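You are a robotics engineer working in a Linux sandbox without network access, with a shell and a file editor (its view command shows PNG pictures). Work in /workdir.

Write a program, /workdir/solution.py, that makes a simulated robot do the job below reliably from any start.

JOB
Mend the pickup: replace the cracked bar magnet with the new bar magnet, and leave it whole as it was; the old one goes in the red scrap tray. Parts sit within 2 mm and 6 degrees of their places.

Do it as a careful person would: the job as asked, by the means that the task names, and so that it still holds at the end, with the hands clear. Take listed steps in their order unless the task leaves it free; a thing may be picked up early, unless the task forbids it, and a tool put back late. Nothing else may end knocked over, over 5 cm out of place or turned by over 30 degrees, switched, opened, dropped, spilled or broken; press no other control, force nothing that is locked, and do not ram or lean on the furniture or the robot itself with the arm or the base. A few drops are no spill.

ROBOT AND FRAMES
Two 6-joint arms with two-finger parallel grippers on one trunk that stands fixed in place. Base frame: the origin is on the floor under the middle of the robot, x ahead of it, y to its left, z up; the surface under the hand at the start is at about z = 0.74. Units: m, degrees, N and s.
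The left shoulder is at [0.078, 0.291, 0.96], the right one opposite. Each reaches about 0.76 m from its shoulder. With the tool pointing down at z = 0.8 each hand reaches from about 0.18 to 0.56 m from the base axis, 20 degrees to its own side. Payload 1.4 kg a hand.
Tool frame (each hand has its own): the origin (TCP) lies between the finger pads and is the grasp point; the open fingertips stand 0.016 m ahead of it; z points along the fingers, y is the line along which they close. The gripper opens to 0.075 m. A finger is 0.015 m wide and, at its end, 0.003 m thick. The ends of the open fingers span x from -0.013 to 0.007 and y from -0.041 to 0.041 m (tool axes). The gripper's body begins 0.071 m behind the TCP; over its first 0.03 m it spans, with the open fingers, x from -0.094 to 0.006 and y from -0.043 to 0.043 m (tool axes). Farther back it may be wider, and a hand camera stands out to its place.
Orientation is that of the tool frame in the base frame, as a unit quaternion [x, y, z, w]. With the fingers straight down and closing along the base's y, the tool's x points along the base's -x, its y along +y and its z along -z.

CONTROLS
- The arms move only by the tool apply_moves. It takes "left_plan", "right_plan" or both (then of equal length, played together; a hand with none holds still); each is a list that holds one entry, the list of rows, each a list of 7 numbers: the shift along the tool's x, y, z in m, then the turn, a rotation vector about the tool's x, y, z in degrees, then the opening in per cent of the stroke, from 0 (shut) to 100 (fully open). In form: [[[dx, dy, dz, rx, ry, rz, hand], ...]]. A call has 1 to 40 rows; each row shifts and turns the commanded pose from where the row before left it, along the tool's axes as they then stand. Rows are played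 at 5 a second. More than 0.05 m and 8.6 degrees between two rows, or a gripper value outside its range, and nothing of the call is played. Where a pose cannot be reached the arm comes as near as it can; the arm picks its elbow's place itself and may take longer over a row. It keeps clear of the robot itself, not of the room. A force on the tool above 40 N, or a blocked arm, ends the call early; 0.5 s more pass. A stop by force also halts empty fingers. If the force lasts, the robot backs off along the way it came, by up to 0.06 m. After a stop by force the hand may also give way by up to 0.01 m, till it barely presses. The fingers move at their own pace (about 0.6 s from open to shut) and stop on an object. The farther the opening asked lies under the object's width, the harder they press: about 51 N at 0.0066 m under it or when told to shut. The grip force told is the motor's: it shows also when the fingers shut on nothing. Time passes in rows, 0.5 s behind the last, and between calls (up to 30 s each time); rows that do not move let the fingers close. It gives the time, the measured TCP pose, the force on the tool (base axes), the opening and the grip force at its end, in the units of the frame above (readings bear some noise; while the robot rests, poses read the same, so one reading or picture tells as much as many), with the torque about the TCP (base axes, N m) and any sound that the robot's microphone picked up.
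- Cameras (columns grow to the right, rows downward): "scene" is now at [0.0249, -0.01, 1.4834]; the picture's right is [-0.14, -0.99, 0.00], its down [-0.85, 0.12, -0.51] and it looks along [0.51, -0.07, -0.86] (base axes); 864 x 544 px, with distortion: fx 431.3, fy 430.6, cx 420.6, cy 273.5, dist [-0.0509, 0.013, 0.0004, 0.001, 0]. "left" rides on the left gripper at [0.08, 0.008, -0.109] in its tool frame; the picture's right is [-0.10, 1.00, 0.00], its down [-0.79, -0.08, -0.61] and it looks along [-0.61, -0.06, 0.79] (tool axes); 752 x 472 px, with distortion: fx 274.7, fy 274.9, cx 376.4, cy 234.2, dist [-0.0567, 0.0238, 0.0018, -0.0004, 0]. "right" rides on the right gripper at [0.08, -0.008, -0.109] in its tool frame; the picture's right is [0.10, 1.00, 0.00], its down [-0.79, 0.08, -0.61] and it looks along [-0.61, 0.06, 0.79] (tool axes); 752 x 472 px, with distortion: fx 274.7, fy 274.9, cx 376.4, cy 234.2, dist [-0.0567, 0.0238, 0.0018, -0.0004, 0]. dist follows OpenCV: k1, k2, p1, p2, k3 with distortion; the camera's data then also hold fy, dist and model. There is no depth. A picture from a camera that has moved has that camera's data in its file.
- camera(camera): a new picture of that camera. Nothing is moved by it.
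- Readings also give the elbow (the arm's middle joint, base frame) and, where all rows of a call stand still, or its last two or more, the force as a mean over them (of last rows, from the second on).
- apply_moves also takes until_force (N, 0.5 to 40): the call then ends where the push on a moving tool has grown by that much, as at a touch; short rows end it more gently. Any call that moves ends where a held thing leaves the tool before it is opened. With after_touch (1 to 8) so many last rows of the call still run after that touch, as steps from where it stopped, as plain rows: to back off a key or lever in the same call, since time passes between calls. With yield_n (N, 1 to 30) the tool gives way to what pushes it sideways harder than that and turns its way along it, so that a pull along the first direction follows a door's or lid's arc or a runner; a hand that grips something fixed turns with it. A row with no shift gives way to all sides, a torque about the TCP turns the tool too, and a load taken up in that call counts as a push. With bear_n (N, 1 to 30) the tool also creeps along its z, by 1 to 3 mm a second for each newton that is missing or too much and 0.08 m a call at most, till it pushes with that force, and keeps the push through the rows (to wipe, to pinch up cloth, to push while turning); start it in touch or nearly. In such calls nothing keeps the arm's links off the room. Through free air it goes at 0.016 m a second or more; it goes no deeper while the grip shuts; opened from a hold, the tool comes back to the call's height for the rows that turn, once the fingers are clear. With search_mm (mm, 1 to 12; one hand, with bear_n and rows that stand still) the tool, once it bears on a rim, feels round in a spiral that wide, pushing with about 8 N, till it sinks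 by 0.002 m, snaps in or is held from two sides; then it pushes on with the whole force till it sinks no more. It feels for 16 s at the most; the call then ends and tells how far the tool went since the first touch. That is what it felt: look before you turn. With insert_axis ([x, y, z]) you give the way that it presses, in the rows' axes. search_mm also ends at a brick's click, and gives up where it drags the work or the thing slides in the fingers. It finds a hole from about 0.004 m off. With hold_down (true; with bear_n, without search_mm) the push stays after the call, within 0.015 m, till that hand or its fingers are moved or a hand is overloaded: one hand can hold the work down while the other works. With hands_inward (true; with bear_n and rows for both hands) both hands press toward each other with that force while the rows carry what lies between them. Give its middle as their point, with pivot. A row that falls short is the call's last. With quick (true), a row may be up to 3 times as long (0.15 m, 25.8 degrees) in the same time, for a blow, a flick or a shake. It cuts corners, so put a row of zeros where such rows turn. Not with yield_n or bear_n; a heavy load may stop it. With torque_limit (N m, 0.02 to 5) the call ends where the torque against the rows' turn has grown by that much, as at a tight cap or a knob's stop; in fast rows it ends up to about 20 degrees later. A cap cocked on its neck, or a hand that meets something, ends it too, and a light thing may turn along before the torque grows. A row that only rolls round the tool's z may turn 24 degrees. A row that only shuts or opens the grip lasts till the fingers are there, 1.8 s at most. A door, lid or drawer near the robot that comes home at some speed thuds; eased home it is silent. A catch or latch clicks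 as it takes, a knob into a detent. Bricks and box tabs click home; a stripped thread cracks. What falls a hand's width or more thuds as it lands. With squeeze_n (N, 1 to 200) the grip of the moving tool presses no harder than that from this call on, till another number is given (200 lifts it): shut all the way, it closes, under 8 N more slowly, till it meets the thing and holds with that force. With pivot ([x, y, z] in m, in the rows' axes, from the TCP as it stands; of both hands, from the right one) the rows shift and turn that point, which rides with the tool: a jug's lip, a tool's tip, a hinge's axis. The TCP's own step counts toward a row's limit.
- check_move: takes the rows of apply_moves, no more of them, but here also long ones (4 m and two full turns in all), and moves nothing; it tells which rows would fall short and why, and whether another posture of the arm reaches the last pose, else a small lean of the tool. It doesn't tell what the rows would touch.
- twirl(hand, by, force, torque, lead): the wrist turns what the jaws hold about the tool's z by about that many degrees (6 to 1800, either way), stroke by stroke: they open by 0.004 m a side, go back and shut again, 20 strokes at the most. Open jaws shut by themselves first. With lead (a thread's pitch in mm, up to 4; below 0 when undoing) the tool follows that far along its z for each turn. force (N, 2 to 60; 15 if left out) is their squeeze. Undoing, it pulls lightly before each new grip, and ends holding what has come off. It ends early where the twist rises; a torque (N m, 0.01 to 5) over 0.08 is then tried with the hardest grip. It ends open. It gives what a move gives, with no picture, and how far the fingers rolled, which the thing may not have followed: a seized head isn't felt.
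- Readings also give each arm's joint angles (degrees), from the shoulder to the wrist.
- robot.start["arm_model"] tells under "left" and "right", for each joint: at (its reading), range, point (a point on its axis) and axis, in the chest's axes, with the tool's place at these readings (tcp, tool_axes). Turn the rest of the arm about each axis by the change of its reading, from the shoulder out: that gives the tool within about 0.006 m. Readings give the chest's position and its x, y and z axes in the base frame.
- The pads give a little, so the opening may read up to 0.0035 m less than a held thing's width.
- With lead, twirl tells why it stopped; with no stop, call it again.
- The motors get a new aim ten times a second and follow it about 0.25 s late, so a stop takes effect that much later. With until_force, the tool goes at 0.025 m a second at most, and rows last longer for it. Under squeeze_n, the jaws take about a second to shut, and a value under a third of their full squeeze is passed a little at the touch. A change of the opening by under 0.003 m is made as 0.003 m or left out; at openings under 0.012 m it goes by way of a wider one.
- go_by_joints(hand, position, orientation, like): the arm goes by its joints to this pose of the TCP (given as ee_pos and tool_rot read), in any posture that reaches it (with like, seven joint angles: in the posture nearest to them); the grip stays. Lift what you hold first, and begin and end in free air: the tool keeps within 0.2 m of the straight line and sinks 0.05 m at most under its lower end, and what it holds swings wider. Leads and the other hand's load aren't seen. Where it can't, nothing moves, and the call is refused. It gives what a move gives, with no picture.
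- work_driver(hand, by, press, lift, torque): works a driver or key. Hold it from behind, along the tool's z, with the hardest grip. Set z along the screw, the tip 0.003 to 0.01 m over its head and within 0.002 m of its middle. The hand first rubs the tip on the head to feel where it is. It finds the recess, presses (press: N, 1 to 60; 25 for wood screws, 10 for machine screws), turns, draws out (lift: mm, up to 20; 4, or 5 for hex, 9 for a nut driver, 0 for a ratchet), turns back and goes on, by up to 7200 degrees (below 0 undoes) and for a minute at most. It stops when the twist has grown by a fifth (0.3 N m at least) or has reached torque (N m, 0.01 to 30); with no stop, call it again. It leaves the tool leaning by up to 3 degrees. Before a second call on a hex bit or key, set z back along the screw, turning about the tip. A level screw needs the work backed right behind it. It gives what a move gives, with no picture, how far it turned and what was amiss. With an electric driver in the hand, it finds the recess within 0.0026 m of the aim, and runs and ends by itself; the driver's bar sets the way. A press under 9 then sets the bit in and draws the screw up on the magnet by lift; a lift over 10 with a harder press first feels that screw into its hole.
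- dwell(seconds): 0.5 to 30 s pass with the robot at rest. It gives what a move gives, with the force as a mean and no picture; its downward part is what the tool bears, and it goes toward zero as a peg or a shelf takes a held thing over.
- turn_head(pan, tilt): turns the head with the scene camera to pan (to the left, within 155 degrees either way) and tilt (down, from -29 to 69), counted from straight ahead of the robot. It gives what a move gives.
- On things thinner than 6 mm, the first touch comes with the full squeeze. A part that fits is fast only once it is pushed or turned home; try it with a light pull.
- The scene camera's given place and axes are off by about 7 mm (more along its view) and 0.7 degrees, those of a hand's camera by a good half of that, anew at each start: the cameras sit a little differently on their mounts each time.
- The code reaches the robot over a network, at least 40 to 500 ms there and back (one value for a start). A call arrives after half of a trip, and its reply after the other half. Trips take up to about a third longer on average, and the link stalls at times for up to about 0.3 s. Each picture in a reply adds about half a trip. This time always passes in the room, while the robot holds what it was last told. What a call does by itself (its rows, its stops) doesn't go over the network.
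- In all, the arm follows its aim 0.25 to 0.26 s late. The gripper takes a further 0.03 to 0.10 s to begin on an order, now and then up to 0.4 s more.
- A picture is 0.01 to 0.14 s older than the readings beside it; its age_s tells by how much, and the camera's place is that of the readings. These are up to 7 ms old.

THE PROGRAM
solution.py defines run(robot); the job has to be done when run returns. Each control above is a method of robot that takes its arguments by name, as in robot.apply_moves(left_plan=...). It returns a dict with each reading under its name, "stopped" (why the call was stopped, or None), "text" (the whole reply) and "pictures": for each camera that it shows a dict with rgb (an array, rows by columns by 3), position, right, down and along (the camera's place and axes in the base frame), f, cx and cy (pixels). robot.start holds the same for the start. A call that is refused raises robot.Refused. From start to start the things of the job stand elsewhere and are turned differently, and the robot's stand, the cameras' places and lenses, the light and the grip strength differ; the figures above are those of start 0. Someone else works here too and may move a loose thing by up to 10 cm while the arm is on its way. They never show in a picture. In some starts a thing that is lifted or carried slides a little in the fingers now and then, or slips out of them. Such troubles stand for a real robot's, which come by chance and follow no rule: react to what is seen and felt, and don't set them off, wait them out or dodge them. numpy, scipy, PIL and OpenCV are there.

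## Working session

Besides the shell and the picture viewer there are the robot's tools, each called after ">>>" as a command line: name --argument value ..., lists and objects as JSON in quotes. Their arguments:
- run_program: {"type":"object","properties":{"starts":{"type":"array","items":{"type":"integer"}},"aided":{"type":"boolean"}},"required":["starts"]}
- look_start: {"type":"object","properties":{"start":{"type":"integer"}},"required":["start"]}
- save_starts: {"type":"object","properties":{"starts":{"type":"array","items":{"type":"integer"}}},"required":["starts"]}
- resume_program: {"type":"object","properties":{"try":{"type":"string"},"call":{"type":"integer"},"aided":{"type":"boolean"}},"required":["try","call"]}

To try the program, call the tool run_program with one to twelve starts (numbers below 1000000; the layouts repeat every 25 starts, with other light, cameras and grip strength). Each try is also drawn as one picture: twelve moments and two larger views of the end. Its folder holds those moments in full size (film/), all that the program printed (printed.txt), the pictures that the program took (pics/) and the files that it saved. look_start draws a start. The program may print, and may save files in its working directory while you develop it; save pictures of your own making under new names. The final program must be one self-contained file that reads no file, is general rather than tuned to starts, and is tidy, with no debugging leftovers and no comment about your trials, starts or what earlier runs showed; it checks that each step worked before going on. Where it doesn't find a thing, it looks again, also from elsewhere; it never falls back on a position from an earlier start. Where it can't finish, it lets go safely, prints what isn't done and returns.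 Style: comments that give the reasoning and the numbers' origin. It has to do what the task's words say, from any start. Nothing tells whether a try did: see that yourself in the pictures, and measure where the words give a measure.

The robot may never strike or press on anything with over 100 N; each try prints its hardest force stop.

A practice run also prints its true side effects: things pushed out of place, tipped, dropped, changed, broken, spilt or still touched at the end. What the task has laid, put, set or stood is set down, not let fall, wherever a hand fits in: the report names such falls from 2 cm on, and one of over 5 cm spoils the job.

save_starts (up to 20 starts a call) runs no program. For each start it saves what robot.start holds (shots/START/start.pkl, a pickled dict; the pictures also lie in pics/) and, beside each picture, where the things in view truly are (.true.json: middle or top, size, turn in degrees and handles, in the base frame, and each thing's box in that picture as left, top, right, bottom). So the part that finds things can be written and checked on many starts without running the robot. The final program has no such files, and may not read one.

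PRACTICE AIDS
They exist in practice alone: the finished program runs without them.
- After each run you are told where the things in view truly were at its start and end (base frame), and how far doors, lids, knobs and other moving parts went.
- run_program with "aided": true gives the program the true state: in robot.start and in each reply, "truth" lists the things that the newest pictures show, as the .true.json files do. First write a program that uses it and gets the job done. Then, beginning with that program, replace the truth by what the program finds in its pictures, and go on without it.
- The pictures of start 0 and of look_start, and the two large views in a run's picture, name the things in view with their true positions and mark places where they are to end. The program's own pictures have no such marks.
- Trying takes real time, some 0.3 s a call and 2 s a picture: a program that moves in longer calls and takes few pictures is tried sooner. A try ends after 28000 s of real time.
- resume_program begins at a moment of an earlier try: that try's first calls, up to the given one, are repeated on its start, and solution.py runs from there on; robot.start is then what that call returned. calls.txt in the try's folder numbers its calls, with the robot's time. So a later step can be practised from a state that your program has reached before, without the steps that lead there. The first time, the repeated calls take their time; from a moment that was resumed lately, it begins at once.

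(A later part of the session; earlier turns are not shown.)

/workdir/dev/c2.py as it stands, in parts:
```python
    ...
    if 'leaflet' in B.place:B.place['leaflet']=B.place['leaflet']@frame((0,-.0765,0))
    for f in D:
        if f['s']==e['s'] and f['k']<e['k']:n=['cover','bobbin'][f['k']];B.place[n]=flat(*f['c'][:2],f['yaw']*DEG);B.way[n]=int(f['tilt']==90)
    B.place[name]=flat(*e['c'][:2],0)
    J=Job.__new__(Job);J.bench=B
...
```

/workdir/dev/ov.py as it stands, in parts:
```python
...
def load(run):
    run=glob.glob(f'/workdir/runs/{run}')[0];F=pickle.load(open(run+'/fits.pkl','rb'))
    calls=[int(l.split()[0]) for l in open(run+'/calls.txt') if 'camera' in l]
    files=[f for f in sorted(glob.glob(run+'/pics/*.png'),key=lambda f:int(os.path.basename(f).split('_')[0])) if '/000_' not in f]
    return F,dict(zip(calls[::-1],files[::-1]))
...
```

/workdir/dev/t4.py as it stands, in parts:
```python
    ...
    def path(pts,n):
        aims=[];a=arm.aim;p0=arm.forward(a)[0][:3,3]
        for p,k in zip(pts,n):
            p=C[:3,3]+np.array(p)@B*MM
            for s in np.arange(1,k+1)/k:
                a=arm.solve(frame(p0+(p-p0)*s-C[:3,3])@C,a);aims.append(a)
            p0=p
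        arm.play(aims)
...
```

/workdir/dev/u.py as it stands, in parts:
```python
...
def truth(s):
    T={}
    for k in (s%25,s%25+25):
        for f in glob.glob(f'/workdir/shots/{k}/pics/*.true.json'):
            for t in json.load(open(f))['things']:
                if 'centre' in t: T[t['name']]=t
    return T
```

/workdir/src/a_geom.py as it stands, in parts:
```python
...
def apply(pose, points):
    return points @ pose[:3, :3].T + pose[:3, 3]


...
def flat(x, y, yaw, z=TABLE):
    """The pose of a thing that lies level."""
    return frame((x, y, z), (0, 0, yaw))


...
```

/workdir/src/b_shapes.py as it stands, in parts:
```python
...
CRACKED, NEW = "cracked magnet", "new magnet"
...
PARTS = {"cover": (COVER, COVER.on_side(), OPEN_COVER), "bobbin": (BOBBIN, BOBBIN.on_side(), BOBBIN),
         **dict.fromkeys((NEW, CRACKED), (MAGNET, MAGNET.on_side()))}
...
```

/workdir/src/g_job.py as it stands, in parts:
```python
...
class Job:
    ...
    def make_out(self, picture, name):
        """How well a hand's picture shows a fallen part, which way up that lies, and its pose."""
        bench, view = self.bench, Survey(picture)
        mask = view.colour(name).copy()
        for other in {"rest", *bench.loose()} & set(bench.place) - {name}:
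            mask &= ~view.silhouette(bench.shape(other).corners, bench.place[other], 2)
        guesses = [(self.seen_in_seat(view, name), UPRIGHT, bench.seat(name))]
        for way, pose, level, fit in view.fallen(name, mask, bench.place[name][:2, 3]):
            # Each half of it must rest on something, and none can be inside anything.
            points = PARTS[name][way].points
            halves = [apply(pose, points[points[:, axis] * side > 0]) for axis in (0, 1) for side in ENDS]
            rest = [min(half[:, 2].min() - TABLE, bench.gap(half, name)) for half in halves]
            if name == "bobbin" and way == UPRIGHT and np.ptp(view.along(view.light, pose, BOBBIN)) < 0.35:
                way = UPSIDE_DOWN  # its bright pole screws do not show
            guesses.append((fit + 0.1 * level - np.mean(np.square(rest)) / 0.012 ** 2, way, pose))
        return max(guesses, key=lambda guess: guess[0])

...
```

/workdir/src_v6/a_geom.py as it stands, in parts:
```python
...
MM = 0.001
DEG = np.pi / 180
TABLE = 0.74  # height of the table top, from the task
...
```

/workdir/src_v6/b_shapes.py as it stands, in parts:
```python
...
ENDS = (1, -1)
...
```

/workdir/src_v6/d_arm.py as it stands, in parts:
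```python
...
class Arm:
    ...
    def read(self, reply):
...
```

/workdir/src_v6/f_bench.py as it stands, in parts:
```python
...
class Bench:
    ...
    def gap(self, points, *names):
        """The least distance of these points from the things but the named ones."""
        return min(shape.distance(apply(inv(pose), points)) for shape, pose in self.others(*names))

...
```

```bash
cd /workdir && python3 - <<'E'
p='src/g_job.py';s=open(p).read()
s=s.replace('''            # Each half of it must rest on something, and none can be inside anything.
            points = PARTS[name][way].points
            halves = [apply(pose, points[points[:, axis] * side > 0]) for axis in (0, 1) for side in ENDS]
            rest = [min(half[:, 2].min() - TABLE, bench.gap(half, name)) for half in halves]
''','''            # Each half of it must rest on something, and to lie askew it must lean on something.
            points = PARTS[name][way].points
            halves = [apply(pose, points[points[:, axis] * side > 0]) for axis in (0, 1) for side in ENDS]
            rest = [min(half[:, 2].min() - TABLE, bench.gap(half, name)) for half in halves]
            if not level and bench.gap(apply(pose, points), name) > 5 * MM:
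                continue
''')
open(p,'w').write(s)
p='dev/c2.py';s=open(p).read()
a=s.index("    for f in D:");b=s.index("    B.place[name]=")
s=s[:a]+'''    d=os.path.dirname(e['hand'][0])[:-5];n=int([l for l in open(d+'/log.txt',errors='ignore') if ' DROP ' in l][e['k']].split()[0]);TT=pickle.load(open(d+'/truth.pkl','rb'))[n]
    for n,tn in [('cover','pickup cover'),('bobbin','wound bobbin')][:e['k']]+[(NEW,'new bar magnet')]:
        if tn in TT:t=TT[tn];B.place[n]=flat(*t['centre'][:2],t['yaw']*DEG);B.way[n]=int(t['tilt']==90)
'''+s[b:]
open(p,'w').write(s)
E
python3 dev/c2.py 4 5 9 10 12 15 16 18 21 22 24 27 28
```

```text
4 1 b 0.99 d [-1  0  0] yaw 0 way 2 tilt 0/180 3s
5 1 m 0.39 d [ 30  16 -15] yaw -83 way 1 tilt 0/41 2s
9 24 b 0.58 d [0 1 0] yaw 0 way 0 tilt 0/0 3s
10 24 m 0.66 d [ 0 -1  0] yaw 3 way 0 tilt 0/0 3s
12 3 b 0.87 d [0 1 0] yaw 0 way 2 tilt 0/180 3s
15 4 b 0.95 d [-1  0  0] yaw -0 way 2 tilt 0/180 3s
16 4 m 0.68 d [0 1 3] yaw -2 way 0 tilt 25/11 3s
18 5 b 0.86 d [0 0 0] yaw 0 way 2 tilt 0/180 3s
21 6 b 0.58 d [-1  0  0] yaw 0 way 2 tilt 0/180 3s
22 6 m 0.92 d [ 0 -1  0] yaw 0 way 0 tilt 11/180 3s
24 8 b 0.70 d [0 0 0] yaw -0 way 0 tilt 0/0 3s
27 9 b 0.80 d [0 1 0] yaw 0 way 0 tilt 0/0 3s
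28 9 m 0.00 d [45 12 23] yaw -6 way 0 tilt 0/21 3s
```

```bash
cd /workdir; ls; wc -l src/* src_v6/* dev/*; cat src/a_geom.py src/b_shapes.py
```

```text
dev
lg.sh
mk.sh
pics
runs
shots
sm.sh
solution.py
src
src_v6
start0
tab.py
   139 src/a_geom.py
    65 src/b_shapes.py
   161 src/c_pic.py
   227 src/d_arm.py
   129 src/e_survey.py
   214 src/f_bench.py
   207 src/g_job.py
   118 src_v6/a_geom.py
    55 src_v6/b_shapes.py
   161 src_v6/c_pic.py
   227 src_v6/d_arm.py
    85 src_v6/e_survey.py
   166 src_v6/f_bench.py
   331 src_v6/g_job.py
    13 dev/a1.py
    23 dev/b1.py
    44 dev/b2.py
    53 dev/b3.py
    17 dev/c1.py
    23 dev/c2.py
    66 dev/c3.pkl
     9 dev/c3.py
    16 dev/c4.py
    13 dev/c5.py
   154 dev/c_pic_old.py
    80 dev/core0.py
    22 dev/d1.py
    18 dev/d10.py
    10 dev/d11.py
    10 dev/d12.py
     7 dev/d13.py
    10 dev/d14.py
    19 dev/d15.py
     8 dev/d16.py
    14 dev/d17.py
    23 dev/d2.py
    17 dev/d3.py
    18 dev/d4.py
    10 dev/d5.py
     6 dev/d6.py
    15 dev/d7.py
    20 dev/d8.py
    18 dev/d9.py
    18 dev/dd.py
    12 dev/dp.py
   224 dev/drops.pkl
    23 dev/e1.py
    24 dev/e2.py
    24 dev/e3.py
    11 dev/f1.py
    26 dev/fake.py
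   130 dev/hook.py
    38 dev/kin.py
    12 dev/mont.py
     2 dev/mount0left.npy
     1 dev/mount0right.npy
     2 dev/mount11left.npy
     1 dev/mount1left.npy
     1 dev/mount24left.npy
     1 dev/mount2left.npy
     1 dev/mount3left.npy
     1 dev/mount4left.npy
     1 dev/mount5left.npy
     1 dev/mount6left.npy
     2 dev/mount8left.npy
     2 dev/mount8right.npy
     1 dev/mount9left.npy
    13 dev/mv.py
    26 dev/ov.py
    24 dev/p1.py
    44 dev/p2.py
    11 dev/p3.py
    11 dev/q1.py
    27 dev/q2.py
    16 dev/q3.py
    44 dev/q4.pkl
    25 dev/q4.py
    11 dev/q5.py
    14 dev/r1.py
    13 dev/r2.py
     7 dev/r3.py
    11 dev/s1.py
     8 dev/s2.py
     7 dev/s3.py
    14 dev/s4.py
     5 dev/s5.py
    34 dev/s6.py
    29 dev/s7.py
    11 dev/s8.py
     6 dev/st.py
    20 dev/t1.py
    27 dev/t10.py
    16 dev/t11.py
     7 dev/t12.py
    14 dev/t13.py
    16 dev/t2.py
    16 dev/t3.py
    27 dev/t4.py
    28 dev/t5.py
    28 dev/t6.py
    19 dev/t7.py
    22 dev/t8.py
    13 dev/t9.py
     6 dev/tr.py
    55 dev/u.py
    93 dev/v0.py
    14 dev/x_drop.py
  4432 total
from functools import cache
from itertools import islice

import cv2
import numpy as np
from numpy.linalg import inv, norm
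from scipy.spatial import ConvexHull
from scipy.spatial.transform import Rotation

MM = 0.001
DEG = np.pi / 180
ENDS = (1, -1)
TABLE = 0.74  # height of the table top, from the task


class Trouble(Exception):
    """A step did not work out; the text says what was seen."""


# ---------------------------------------------------------------- poses (4 x 4 matrices)

def frame(position=(0, 0, 0), turn=(0, 0, 0)):
    """The pose with this position (m) and rotation vector (rad)."""
    pose = np.eye(4)
    pose[:3, :3] = cv2.Rodrigues(np.array(turn, float))[0]
    pose[:3, 3] = position
    return pose


def twist(pose):
    """Position and rotation vector of a pose, as six numbers."""
    return np.r_[pose[:3, 3], Rotation.from_matrix(pose[:3, :3]).as_rotvec()]


def apply(pose, points):
    return points @ pose[:3, :3].T + pose[:3, 3]


def heading(pose):
    """The direction of a thing's long (x) axis, seen from above."""
    return np.arctan2(pose[1, 0], pose[0, 0])


def flat(x, y, yaw, z=TABLE):
    """The pose of a thing that lies level."""
    return frame((x, y, z), (0, 0, yaw))


def levelled(pose, z=TABLE):
    return flat(*pose[:2, 3], heading(pose), z)


def raised(pose, height):
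    return frame((0, 0, height)) @ pose


def turned(pose, quarters):
    """The pose after so many quarter turns about its own z."""
    return pose @ frame(turn=(0, 0, quarters * np.pi / 2))


def spread(x, y, z, roll, pitch, yaw):
    """How far a pose may be off along and about its own axes, from mm and degrees."""
    return np.r_[np.multiply((x, y, z), MM), np.multiply((roll, pitch, yaw), DEG)]


# ---------------------------------------------------------------- shapes (sizes in mm)

def ring(half_x, half_y, z, radius=0, at=(0, 0)):
    """A level rectangle with rounded corners, anticlockwise."""
    arc = np.linspace(0, np.pi / 2, 1 if radius == 0 else 4 if radius < 8 else 7)
    points = np.array([(at[0] + i * (half_x - radius) + radius * np.cos(a + k * np.pi / 2),
                        at[1] + j * (half_y - radius) + radius * np.sin(a + k * np.pi / 2), z)
                       for k, (i, j) in enumerate([(1, 1), (-1, 1), (-1, -1), (1, -1)]) for a in arc])
    return points[norm(points - np.roll(points, 1, 0), axis=1) > 1e-6] * MM


def block(half_x, half_y, bottom, top, edges, radius=0, at=(0, 0)):
    """An upright piece of a shape; edges names those of its edges that show well."""
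    return ring(half_x, half_y, bottom, radius, at), ring(half_x, half_y, top, radius, at), edges


def disc(radius, z, at):
    """A circle on a face: a hole or a screw head."""
    return block(radius, radius, z, z, "top", radius, at)


def walls(half_x, half_y, height):
    """Four thin walls, which hide things and are kept clear of, but have no edges to look for."""
    return [piece for i in ENDS for piece in (block(0.8, half_y, 0, height, "", at=(half_x * i, 0)),
                                              block(half_x, 0.8, 0, height, "", at=(0, half_y * i)))]


class Shape:
    """Convex pieces, each spanned between two rings, with points every 2 mm along their edges.

    Of a piece's edges the "top" ones show from all sides; "rim" (the same), "foot" and "side" ones show
    only on its outline, where one of the two faces that meet there is turned to the eye."""

    def __init__(self, pieces, pose=np.eye(4)):
        self.pieces, self.solids, samples = [(apply(pose, a), apply(pose, b), edges) for a, b, edges in pieces], [], []
        for low, high, edges in self.pieces:
            after_low, after_high = np.roll(low, -1, 0), np.roll(high, -1, 0)
            wall = np.cross(after_low - low, high - low)
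            up = np.tile(pose[:3, 2], (len(low), 1))
            lines = {"top": zip(high, after_high, 0 * up, 0 * up), "rim": zip(high, after_high, wall, up),
                     "foot": zip(low, after_low, wall, -up), "side": zip(low, high, wall, np.roll(wall, 1, 0))}
            for a, b, face_a, face_b in (line for kind in lines if kind in edges for line in lines[kind]):
                count = max(1, int(norm(b - a) / (2 * MM)))
                samples += [(a + (b - a) * (k + 0.5) / count, (b - a) / norm(b - a), face_a, face_b)
                            for k in range(count)]
            if (high != low).any() and "hollow" not in edges:
                self.solids.append(np.unique(ConvexHull(np.r_[low, high]).equations.round(7), axis=0))
        self.points, self.along, self.face_a, self.face_b = np.reshape(samples, (-1, 4, 3)).transpose(1, 0, 2)
        self.corners = np.vstack([np.r_[low, high] for low, high, _ in self.pieces])
        self.size = self.corners.max(0)  # half its length, half its width, and its height

    def on_side(self):
        """The shape rolled over by a quarter turn, so that its underside faces along y."""
        return Shape(self.pieces, frame((0, self.size[2] / 2, self.size[1]), (np.pi / 2, 0, 0)))

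    def hides(self, eye, points, grow):
        """Which points have a piece, grown by so much, between them and the eye."""
        hidden = np.zeros(len(points), bool)
        for planes in self.solids:
            a = planes[:, :3] @ eye + planes[:, 3] - grow
            b = points @ planes[:, :3].T + planes[:, 3] - grow
            cut = a / np.where(a == b, 1e-12, a - b)
            enter = np.where((a > 0) & (b <= 0), cut, 0).max(1)
            leave = np.where((a <= 0) & (b > 0), cut, 1).min(1)
            hidden |= (enter < leave) & ~((a > 0) & (b > 0)).any(1)
        return hidden

    def distance(self, points):
        """A lower bound, up to 0.05 m, on the distance of the nearest of these points; negative inside."""
        points = points[((points > self.corners.min(0) - 0.05) & (points < self.size + 0.05)).all(1)]
        return min((points @ p[:, :3].T + p[:, 3]).max(1).min(initial=0.05) for p in self.solids)


# All sizes were measured in hand-camera pictures. A thing's frame lies in the middle of its
# underside, with x along its length.
BOARD = [block(70, 34.8, 0, 14.8, "top foot side"), block(47, 20.8, 16, 27.4, "top foot"),
         *(disc(3.9, 15.9, (59.2 * i, 24 * j)) for i in ENDS for j in ENDS)]
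BASEPLATE = [block(40.7, 14.9, 28, 29.3, "top", 5.7),
             *(block(4.9, 11.9, 29.5, 36, "top foot side", at=(33.7 * i, 0)) for i in ENDS),  # spacers
             *(block(1.9, 1.9, 36, 43, "side", 1.9, (34.6 * i, 0)) for i in ENDS),  # pins
             *(block(4.9, 1.75, 29.5, 32.8, "top", at=(23.9 * i, 8.65 * j)) for i in ENDS for j in ENDS)]
MAGNET = Shape([block(27.65, 6.15, 0.35, 5.65, "rim foot side")])  # the outline of a 56 x 12 x 6 bar with eased edges
BOBBIN = Shape([block(40.2, 14.55, 0, 11.3, "rim foot", 13.1)])  # black, so that only its outline shows
COVER = Shape([block(43.6, 18, 0, 22, "top foot side", 6.3), *(disc(3.1, 22, (9.86 * (k - 2.5), 0)) for k in range(6))])
# The thin cover narrows in a grip, so there only its holes and its ends tell where it is.
HELD_COVER = Shape([block(43.6, 18, 0, 22, "", 6.3), *COVER.pieces[1:],
                    *(block(0, 11, 0, 22, "top foot hollow", at=(43.6 * i, 0)) for i in ENDS)])
# Upside down it shows its rim, and its holes between its walls.
OPEN_COVER = Shape([block(43.6, 18, 0, 22, "top foot side hollow", 6.3), *walls(42.4, 16.8, 22),
                    *(disc(3.1, 1, (9.86 * (k - 2.5), 0)) for k in range(6))])
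TRAY_OUTLINE = Shape([(ring(63.8, 42.8, 0, 5.5), ring(65, 45, 22, 7.9), "rim foot side hollow")])
TRAY = Shape([*TRAY_OUTLINE.pieces, block(62, 42.3, 23.5, 23.5, "top", 6), *walls(62.8, 42, 22)])
REST = Shape([block(25, 16, 0, 8, "top")])
# The leaflet is an A3 sheet that leans back on a prop; its frame lies 20 mm behind its front foot.
LEAFLET = Shape([(ring(211, 96.5, 0, at=(0, 76.5)), ring(211, 1, 261, at=(0, 133)), "top foot side")])
# The window sill overhangs the table at the height of a wrist; it is given in the frame of the fixed pickup.
SILL = Shape([block(600, 92, 211, 236, "top foot side", at=(752, 200))])
# The robot keeps a hand's camera 0.17 m ahead of its middle, up to 0.85 m high; it reads that place to 15 mm.
BODY = Shape([block(185, 600, 0, 865, "")])
# The wrist's motor stands out from the last joint's axis, on the side away from the shoulder.
MOTOR = Shape([block(40, 33, -200, -133, "top foot side", at=(-70, 0))])

CRACKED, NEW = "cracked magnet", "new magnet"
THINGS = {"leaflet": LEAFLET, "tray": TRAY, "rest": REST, "sill": SILL, "body": BODY}
# The shapes of each part as it lies upright, on its side and upside down.
UPRIGHT, ON_SIDE, UPSIDE_DOWN = range(3)
PARTS = {"cover": (COVER, COVER.on_side(), OPEN_COVER), "bobbin": (BOBBIN, BOBBIN.on_side(), BOBBIN),
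         **dict.fromkeys((NEW, CRACKED), (MAGNET, MAGNET.on_side()))}
SEATS = {NEW: 29.5 * MM, CRACKED: 29.5 * MM, "bobbin": 36 * MM, "cover": 28 * MM}  # heights over the table
WHOLE = [NEW, "bobbin", "cover"]  # from the bottom up, as the leaflet shows them


@cache
def pickup(*names):
    """The pickup on its board with these parts in place."""
    return Shape(BOARD + BASEPLATE + [(low + (0, 0, SEATS[name]), high + (0, 0, SEATS[name]), edges)
                                      for name in names for low, high, edges in PARTS[name][UPRIGHT].pieces])


def fingers(opening):
    """Both fingers in the tool frame, from their sections (z, x from, x to, thickness)."""
    pieces = []
    for side in ENDS:
        root, bend, tip = (ring((x1 - x0) / 2, t / 2, z, at=((x0 + x1) / 2, side * (opening / MM + t + 0.6) / 2))
                           for z, x0, x1, t in [(-40, -44, 7.1, 18.8), (-12, -26.6, 7, 7.2), (16, -6.8, 6.4, 2.5)])
        pieces += [(root, bend, "side"), (bend, tip, "side top")]
    return Shape(pieces)


@cache
def whole_hand(opening):
    """The fingers with their carriers, the gripper's body, the wrist and the camera, in the tool frame."""
    edges = "top foot side"
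    return Shape([*fingers(opening).pieces, block(38, opening / MM / 2 + 38, -71, -52, edges, at=(-31, 0)),
                  block(50, 43, -101, -71, edges, at=(-44, 0)), block(45, 45, -280, -101, edges, 45, (-44, 0)),
                  block(18, 24, -128, -92, edges, at=(83, 0))])
```

```bash
cd /workdir; cat src/c_pic.py src/d_arm.py
```

```text
# ---------------------------------------------------------------- finding a known shape in a picture

class Picture:
    """A picture, and the pose of its camera in the base frame."""

    def __init__(self, data, pose=None):
        self.rgb = cv2.GaussianBlur(data["rgb"].astype(np.float32), (0, 0), 0.6)
        # Grain is mostly one of brightness, so differences of colour count for more at an edge.
        self.vivid = self.rgb + 2 * (self.rgb - self.rgb.mean(2, keepdims=True))
        self.size = np.array(self.rgb.shape[1::-1])
        self.focal = np.array([data["f"], data["fy"]])
        self.centre = np.array([data["cx"], data["cy"]])
        self.dist = np.array(data["dist"], float)
        axes = Rotation.from_matrix(np.array([data["right"], data["down"], data["along"]]).T)
        self.pose = frame(data["position"], axes.as_rotvec()) if pose is None else pose
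        self.in_front = []  # (shape, pose, margin) of things that may hide what is sought

    def move(self, pose):
        """The camera turned out to be at this pose; what is in front of it goes along."""
        self.in_front = [(shape, pose @ inv(self.pose) @ place, margin) for shape, place, margin in self.in_front]
        self.pose = pose

    def project(self, pose, points):
        """The pixels of points that are given in the frame pose."""
        x, y, z = apply(inv(self.pose) @ pose, points).T
        x, y = x / np.maximum(z, 0.01), y / np.maximum(z, 0.01)
        k1, k2, p1, p2, k3 = self.dist
        r = x * x + y * y
        scale = 1 + r * (k1 + r * (k2 + r * k3))
        return np.c_[x * scale + 2 * p1 * x * y + p2 * (r + 2 * x * x),
                     y * scale + 2 * p2 * x * y + p1 * (r + 2 * y * y)] * self.focal + self.centre

    def on_level(self, pixels, z):
        """Where the rays of these pixels meet the height z, as x and y."""
        plain = (np.reshape(pixels, (-1, 1, 2)) - self.centre) / self.focal
        rays = cv2.undistortPoints(plain, np.eye(3), self.dist)[:, 0]
        rays = np.c_[rays, np.ones(len(rays))] @ self.pose[:3, :3].T
        eye = self.pose[:3, 3]
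        return eye[:2] + rays[:, :2] * (z - eye[2]) / np.minimum(rays[:, 2:], -1e-3)

    def shows(self, pose, points):
        """Which points lie in the picture with nothing known in front of them."""
        pixels = self.project(pose, points)
        seen = ((pixels > 3) & (pixels < self.size - 4)).all(1)
        for shape, place, margin in self.in_front:
            back = inv(place)
            seen &= ~shape.hides((back @ self.pose)[:3, 3], apply(back @ pose, points), margin)
        return seen

    def visible_edges(self, shape, pose):
        """The points and directions of the shape's edges that this camera sees."""
        eye = (inv(pose) @ self.pose)[:3, 3]
        view = eye - shape.points
        keep = np.flatnonzero((shape.face_a * view).sum(1) * (shape.face_b * view).sum(1) <= 0)
        keep = keep[~shape.hides(eye, shape.points[keep], -0.2 * MM)]
        keep = keep[self.shows(pose, shape.points[keep])]
        return shape.points[keep], shape.along[keep]

    def edge_normals(self, pose, points, along):
        pixels = self.project(pose, points)
        step = self.project(pose, points + 0.1 * MM * along) - pixels
        return pixels, step[:, ::-1] * (-1, 1) / (norm(step, axis=1)[:, None] + 1e-12)

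    def colours(self, pixels):
        return cv2.remap(self.vivid, pixels.astype(np.float32), None, cv2.INTER_LINEAR,
                         borderMode=cv2.BORDER_REPLICATE)

    def nearest_edges(self, pixels, normals, reach):
        """For each pixel the best edge within reach along its normal, and how clear it is (0 to 1)."""
        steps = np.arange(-reach - 1.5, reach + 1.51, 0.5)
        lines = pixels[:, None] + steps[:, None] * normals[:, None]
        beside = (normals[:, ::-1] * (-1, 1))[:, None]
        profile = sum(self.colours(lines + k * beside) for k in (-1, 0, 1)) / 3
        slope = norm(profile[:, 2:] - profile[:, :-2], axis=2)
        before, here, after, steps = slope[:, :-2], slope[:, 1:-1], slope[:, 2:], steps[2:-2]
        merit = ((here >= before) & (here > after)) * np.sqrt(here) * np.exp(-(steps / reach) ** 2)
        best = np.arange(len(pixels)), merit.argmax(1)
        a, b, c = before[best], here[best], after[best]
        offset = steps[best[1]] + 0.25 * (a - c) / np.minimum(a - 2 * b + c, -1e-6)  # top of a parabola
        clear = (merit[best] > 0) * np.clip((b - 4) / 16, 0, 1)  # grain reaches 4 grey levels a pixel
        return pixels + (clear > 0)[:, None] * offset[:, None] * normals, clear

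    def fit(self, shape, pose, expected, doubt, reaches=(4, 2.5, 1.5, 1.5)):
        """Pull the shape's edges onto the picture's, held to the expected pose within its doubt.

        Returns the pose and the share of the visible edges that then lie on an edge."""
        for reach in reaches:
            points, along = self.visible_edges(shape, pose)
            if len(points) < 15:
                return pose, 0.0
            pixels, normals = self.edge_normals(pose, points, along)
            found, clear = self.nearest_edges(pixels, normals, reach)

            def misfit(trial):
                return ((self.project(trial, points) - found) * normals).sum(1)

            error = misfit(pose)
            slopes = np.array([misfit(pose @ frame(d[:3], d[3:])) - error for d in 1e-5 * np.eye(6)]).T / 1e-5
            off, step = twist(inv(expected) @ pose), np.zeros(6)
            for _ in range(4):
                weight = clear / (1 + ((error + slopes @ step) / (0.3 * reach)) ** 2)
                step = -np.linalg.solve(slopes.T @ (slopes * weight[:, None]) + np.diag(doubt ** -2),
                                        slopes.T @ (weight * error) + off * doubt ** -2)
            pose = pose @ frame(step[:3], step[3:])
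        return pose, float(np.mean(np.sqrt(clear) * np.exp(-(misfit(pose) / 0.8) ** 2)))

    def edge_maps(self):
        """How much of an edge there is near each pixel, for eight directions of its normal."""
        dx, dy = (cv2.Sobel(self.vivid, cv2.CV_32F, i, 1 - i, scale=1 / 8) for i in (1, 0))
        xx, xy, yy = (dx * dx).sum(2), (dx * dy).sum(2), (dy * dy).sum(2)
        turns = np.arange(8, dtype=np.float32) * np.float32(np.pi / 8)
        across = [np.sqrt(np.abs(c * c * xx + 2 * c * s * xy + s * s * yy))
                  for c, s in zip(np.cos(turns), np.sin(turns))]
        pure = [np.maximum(across[k] - 1.5 * across[k - 4], 0) for k in range(8)]
        return np.array([cv2.GaussianBlur(p / (p + 8), (0, 0), 1.2) for p in pure])

    def locate(self, shape, expected, doubt, guesses=60):
        """Search for the shape within the doubt about the expected pose; returns what fit returns.

        Each guess at its pose is slid over the picture, and the best few are fitted. As the outline changes
        with the place, the later guesses are made round the best one so far."""
        points, along = self.visible_edges(shape, expected)
        if len(points) < 15:
            return expected, 0.0
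        middle = points.mean(0)
        few = slice(None, None, 1 + len(points) // 150)
        points, along = points[few], along[few]
        # The shifts square to the line of sight that move the shape by one column and one row.
        sight = (inv(expected) @ self.pose)[:3, 3] - middle
        rate = (self.project(expected, middle + MM * np.eye(3)) - self.project(expected, middle[None])).T / MM
        per_pixel = inv(np.vstack([rate, sight]))[:, :2]
        half = np.clip(3 * norm(rate * doubt[:3], axis=1), 3, 70).astype(int)
        pad = 140
        if not hasattr(self, "maps"):
            self.maps = np.pad(self.edge_maps(), ((0, 0), (pad, pad), (pad, pad)), constant_values=0.1)

        def slide(guess, half_u, half_v):
            pixels, normals = self.edge_normals(expected @ guess, points, along)
            u, v = (np.clip(pixels.round(), -60, self.size + 60).astype(int) + pad).T
            way = np.round(np.arctan2(normals[:, 1], normals[:, 0]) * 8 / np.pi).astype(int) % 8
            score = sum(self.maps[w, b - half_v:b + half_v + 1, a - half_u:a + half_u + 1]
                        for w, a, b in zip(way, u, v)) / len(u)
            shifts = np.stack(np.meshgrid(np.arange(-half_u, half_u + 1), np.arange(-half_v, half_v + 1)), -1)
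            shifts = shifts @ per_pixel.T
            score = score - 0.002 * (((shifts + guess[:3, 3]) / doubt[:3]) ** 2).sum(2)
            best = np.unravel_index(score.argmax(), score.shape)
            return score[best] - 0.002 * np.sum((twist(guess) / doubt)[3:] ** 2), frame(shifts[best]) @ guess

        ranked = [slide(np.eye(4), *half)]
        for k, step in enumerate(np.random.default_rng(0).normal(size=(2 * guesses, 6)) * doubt):
            near = k >= guesses
            start = ranked[k % 5][1] if near else np.eye(4)
            if near:
                step = step * 0.5
                step[:3] = sight * (step[:3] @ sight) / (sight @ sight)
            guess = start @ frame(middle + step[:3], step[3:]) @ frame(-middle)
            ranked = sorted([*ranked, slide(guess, *np.minimum(half, 15 if near else 70))], key=lambda entry: -entry[0])
        fits = [self.fit(shape, expected @ guess, expected, doubt) for _, guess in ranked[:2 + guesses // 15]]
        return max(fits, key=lambda f: f[1] - 0.003 * np.sum((twist(inv(expected) @ f[0]) / doubt) ** 2))


# ---------------------------------------------------------------- one arm

WRIST = np.array([-44, 0, -166]) * MM  # where the last two joints' axes meet, in the tool frame


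def tool_pose(position, yaw, lean):
    """The tool pointing down, its camera toward the robot at yaw 0, leaning toward the camera by lean."""
    return frame(position, (0, 0, yaw)) @ frame(turn=(0, np.pi - lean, 0))


class Arm:
    """Moves one arm smoothly, making up for its joints' friction, and looks through its camera."""

    # Half of each joint's dead band and play (degrees): so far its aim must lead before the tool follows.
    BAND = np.array([0.33, 0.95, 0.3, 0.2, 0.36, 0.32])
    # The least turn of each joint that is worth carrying its aim across that band.
    LEAST = np.array([0.05, 0.15, 0.15, 0.15, 0.15, 0.15])

    def __init__(self, robot, hand):
        self.robot, self.hand = robot, hand
        start = robot.start
        model = start["arm_model"][hand]
        self.used = [k for k, axis in enumerate(model["axis"]) if norm(axis) > 0.5]  # of seven, one is a blank
        chest = np.array(start["chest axes"]).T
        self.model_angles, self.limits = (np.array(model[key])[self.used] for key in ("at", "range"))
        self.pivots = np.array(model["point"])[self.used] @ chest.T + start["chest position"]
        self.axes = np.array(model["axis"])[self.used] @ chest.T
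        self.axes /= norm(self.axes, axis=1)[:, None]
        self.model_tool = frame(chest @ model["tcp"] + start["chest position"],
                                Rotation.from_matrix(chest @ np.array(model["tool_axes"]).T).as_rotvec())
        self.error = np.eye(4)  # shift, and turn about the TCP, from the read pose to the seen one
        self.read(start)
        self.aim = self.angles.copy()  # the joint angles of the commanded pose
        self.lag = np.zeros(6)  # by how much the aim leads the joints in free air
        self.slack = np.zeros(6)  # where each joint stands in its dead band, from -1 to 1
        self.grip = 100.0
        self.mount = inv(self.reading) @ Picture(start["pictures"][hand]).pose
        self.mount_match = 0.0
        self.find_mount(start["pictures"][hand])

    def find_mount(self, data):
        """The camera sits some millimetres off its given place; the fingers in its picture tell where."""
        picture = Picture(data, self.mount)
        seen, match = picture.locate(fingers(self.opening), np.eye(4), spread(4, 4, 4, 0.4, 0.4, 0.4), 45)
        if match > self.mount_match:
            self.mount, self.mount_match = inv(seen) @ self.mount, match

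    def forward(self, angles):
        """The tool's pose at these joint angles, and its Jacobian (per radian)."""
        moved, pivots, axes = np.eye(4), [], []
        for axis, pivot, angle in zip(self.axes, self.pivots, (angles - self.model_angles) * DEG):
            pivots.append(apply(moved, pivot))
            axes.append(moved[:3, :3] @ axis)
            turn = frame(turn=axis * angle)
            turn[:3, 3] = pivot - turn[:3, :3] @ pivot
            moved = moved @ turn
        pose = moved @ self.model_tool
        return pose, np.r_[np.cross(axes, pose[:3, 3] - pivots).T, np.transpose(axes)]

    def solve(self, reading, angles):
        """Joint angles near the given ones at which the tool reads so; None if out of reach."""
        for _ in range(30):
            pose, jacobian = self.forward(angles)
            miss = np.r_[reading[:3, 3] - pose[:3, 3], twist(reading @ inv(pose))[3:]]
            if norm(miss) < 2e-5:
                return angles
            step = np.linalg.solve(jacobian.T @ jacobian + 1e-6 * np.eye(6), jacobian.T @ miss)
            angles = np.clip(angles + step / max(1, np.abs(step).max() / 0.4) / DEG, *self.limits.T)
        return None

    def reach(self, pose):
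        """Joint angles for this true pose, from the elbow-up posture; None if out of reach."""
        reading = self.corrected(pose, -1)
        if norm(apply(reading, WRIST) - self.pivots[0]) > 0.62:  # more than the arm's links add up to
            return None
        return self.solve(reading, np.array([0.0, 20, 90, 60, 90, 0]))

    def motor(self, angles):
        """The pose of the wrist's motor in the tool frame; it stays behind as the tool rolls."""
        return frame((WRIST[0], 0, 0), (0, 0, -angles[5] * DEG * (self.axes[5] @ self.model_tool[:3, 2])))

    def corrected(self, pose, sign=1):
        """A read pose as it truly is, or with sign -1 a true pose as it will read."""
        error = self.error if sign > 0 else frame(*-twist(self.error).reshape(2, 3))
        result = error @ pose
        result[:3, 3] = pose[:3, 3] + error[:3, 3]
        return result

    @property
    def pose(self):
        return self.corrected(self.reading)

    def learn_pose(self, pose, reading=None):
        """The tool was seen to be at this pose, at its present reading or at an earlier one."""
        reading = self.reading if reading is None else reading
        self.error = pose @ inv(reading)
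        self.error[:3, 3] = pose[:3, 3] - reading[:3, 3]

    def read(self, reply):
        self.reply = reply
        self.opening, self.push = reply[self.hand + "_opening"], reply[self.hand + "_wrist_force"][2]
        self.reading = frame(reply[self.hand + "_ee_pos"],
                             Rotation.from_quat(reply[self.hand + "_tool_rot"]).as_rotvec())
        rounded = np.array(reply[self.hand + "_joint angles"])[self.used]
        exact = self.solve(self.reading, rounded)
        self.angles = rounded if exact is None else exact

    def play(self, aims, **options):
        """Play one row for each of these aims."""
        poses = [self.forward(angles)[0] for angles in [self.aim, *aims]]
        rows = [[*(twist(inv(a) @ b) / (1, 1, 1, DEG, DEG, DEG)).tolist(), self.grip]
                for a, b in zip(poses, poses[1:])]
        self.read(self.robot.apply_moves(**{self.hand + "_plan": [rows]}, **options))
        self.aim = aims[-1].copy()
        if self.reply["stopped"] or "out of reach" in self.reply["text"]:
            self.aim = self.angles + self.lag  # the robot has given up the rest of the command
            raise Trouble(f"the {self.hand} arm stopped: {self.reply['stopped'] or 'out of reach'}")

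    def follow(self, waypoints, contact=False):
        """Go along these joint angles, easing in and out, since an abrupt stop leaves the arm swinging.

        With contact, what the arm falls short by is put down to a touch and not to its own sag."""
        path = np.array([self.angles, *waypoints])
        poses = [self.forward(angles)[0] for angles in path]
        steps = np.array([twist(inv(a) @ b) for a, b in zip(poses, poses[1:])])
        rows = np.max([norm(steps[:, :3], axis=1) / 0.018, norm(steps[:, 3:], axis=1) / (4 * DEG),
                       np.abs(np.diff(path, axis=0)).max(1) / 4], axis=0)
        marks = np.r_[0, np.cumsum(rows + 1e-6)]
        count = int(np.clip(marks[-1] + 5, 5, 38))
        eased = marks[-1] * (1 - np.cos(np.pi * np.arange(count + 1) / count)) / 2
        track = np.array([np.interp(eased, marks, column) for column in path.T]).T
        before, slack, aims = self.angles, self.slack, []
        for a, b in zip(track, track[1:]):
            slack = np.clip(slack + np.clip(2 * (b - a) / self.LEAST, -1, 1), -1, 1)
            aims.append(b + self.lag + (slack - self.slack) * self.BAND)
        self.play(aims + aims[-1:] * 2)
        lag = aims[-1] - track[-1] if contact else self.aim - self.angles
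        within = np.clip(self.slack + (lag - self.lag) / self.BAND, -1, 1)
        moved = self.angles - before
        self.slack = np.where((np.abs(track - before).max(0) > 1) | contact, slack,
                              np.where(np.abs(moved) > 0.12, np.sign(moved), within))
        self.lag = lag

    def line(self, start, goal, angles):
        """Joint angles along the straight way between two true poses; None if it leaves the reach."""
        turn = twist(inv(start) @ goal)[3:]
        count = 1 + int(max(norm(goal[:3, 3] - start[:3, 3]) / 0.01, norm(turn) / (10 * DEG)))
        way = []
        for share in np.arange(1, count + 1) / count:
            pose = start @ frame(turn=turn * share)
            pose[:3, 3] += share * (goal[:3, 3] - start[:3, 3])
            angles = self.solve(self.corrected(pose, -1), angles)
            if angles is None:
                return None
            way.append(angles)
        return way

    def move(self, goal, contact=False):
        way = self.line(self.pose, goal, self.angles)
        if way is None:
            raise Trouble(f"the {self.hand} arm does not reach {goal[:3, 3].round(3)}")
        self.follow(way, contact)

    def nudged(self, goal, angles):
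        """Joint angles for the goal's place and heading, with the two stickiest joints left where they are."""
        goal, angles, free = self.corrected(goal, -1), angles.copy(), [0, 2, 3, 5]
        for _ in range(4):
            pose, jacobian = self.forward(angles)
            miss = np.r_[goal[:3, 3] - pose[:3, 3], twist(goal @ inv(pose))[5]]
            angles[free] += np.linalg.solve(jacobian[[0, 1, 2, 5]][:, free], miss) / DEG
        return angles

    def nudge(self, goal, contact=False):
        """A small step, which is the more exact for letting the tool tilt a little."""
        angles = self.nudged(goal, self.angles)
        self.follow([np.where(np.abs(angles - self.angles) < self.LEAST, self.angles, angles)], contact)

    def poise(self, goal, start):
        """Go to the start pose, but with the sticky joints set for the goal, so that nudges get there."""
        angles = self.reach(goal)
        if angles is None:
            raise Trouble(f"the {self.hand} arm does not reach {goal[:3, 3].round(3)}")
        self.follow([self.nudged(start, angles)])

    def slanted(self, pose, height):
        """The pose so high up the best way down to it, which slants toward the shoulder.

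        Elbow and wrist stray together by some millimetres, but along this line, so it decides only when
        the tool gets there and not where."""
        out = pose[:2, 3] - self.pivots[0, :2]
        return frame(height * np.r_[0.45 * out / norm(out), 1]) @ pose

    def sink(self, goal, entry, depth):
        """Go down until something bears the hand, at most by depth past the goal.

        The way slants until it is past the height entry over the goal. In free air the force reading
        wavers by 2 N; a stretched arm is too soft to press much harder, but stays behind its aim."""
        free = self.push
        for aim in np.arange(entry - 5 * MM, -depth - 12 * MM, -4.5 * MM):
            before = self.pose[2, 3] - goal[2, 3]
            inside = before < entry - 1.5 * MM
            self.nudge(raised(goal, aim) if inside else self.slanted(raised(goal, entry), aim - entry), contact=True)
            height = self.pose[2, 3] - goal[2, 3]
            if self.push - free > 5.5 or (height - aim > 7 * MM and before - height < 1.5 * MM):
                return
        raise Trouble(f"the {self.hand} hand felt nothing under it")

    def bear(self, force, **options):
        """Let the robot push straight down with this force (N), for 4 s."""
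        self.play([self.aim] * 20, bear_n=force, insert_axis=(-self.reading[2, :3]).tolist(), **options)
        self.aim = self.angles + self.lag  # once the push is taken off again, its own aim is back here

    def relax(self):
        """Stop pressing: aim at where the hand is."""
        self.follow([self.angles], contact=True)

    def set_opening(self, opening, **options):
        self.grip = float(np.clip(100 * opening / 0.075, 0, 100))
        self.play([self.aim], **options)

    def look(self):
        """A picture from the hand's camera, in which the fingers are known to be in the way."""
        picture = Picture(self.robot.camera(camera=self.hand)["pictures"][self.hand], self.pose @ self.mount)
        picture.in_front = [(fingers(self.opening), self.pose, 0.8 * MM)]
        return picture
```

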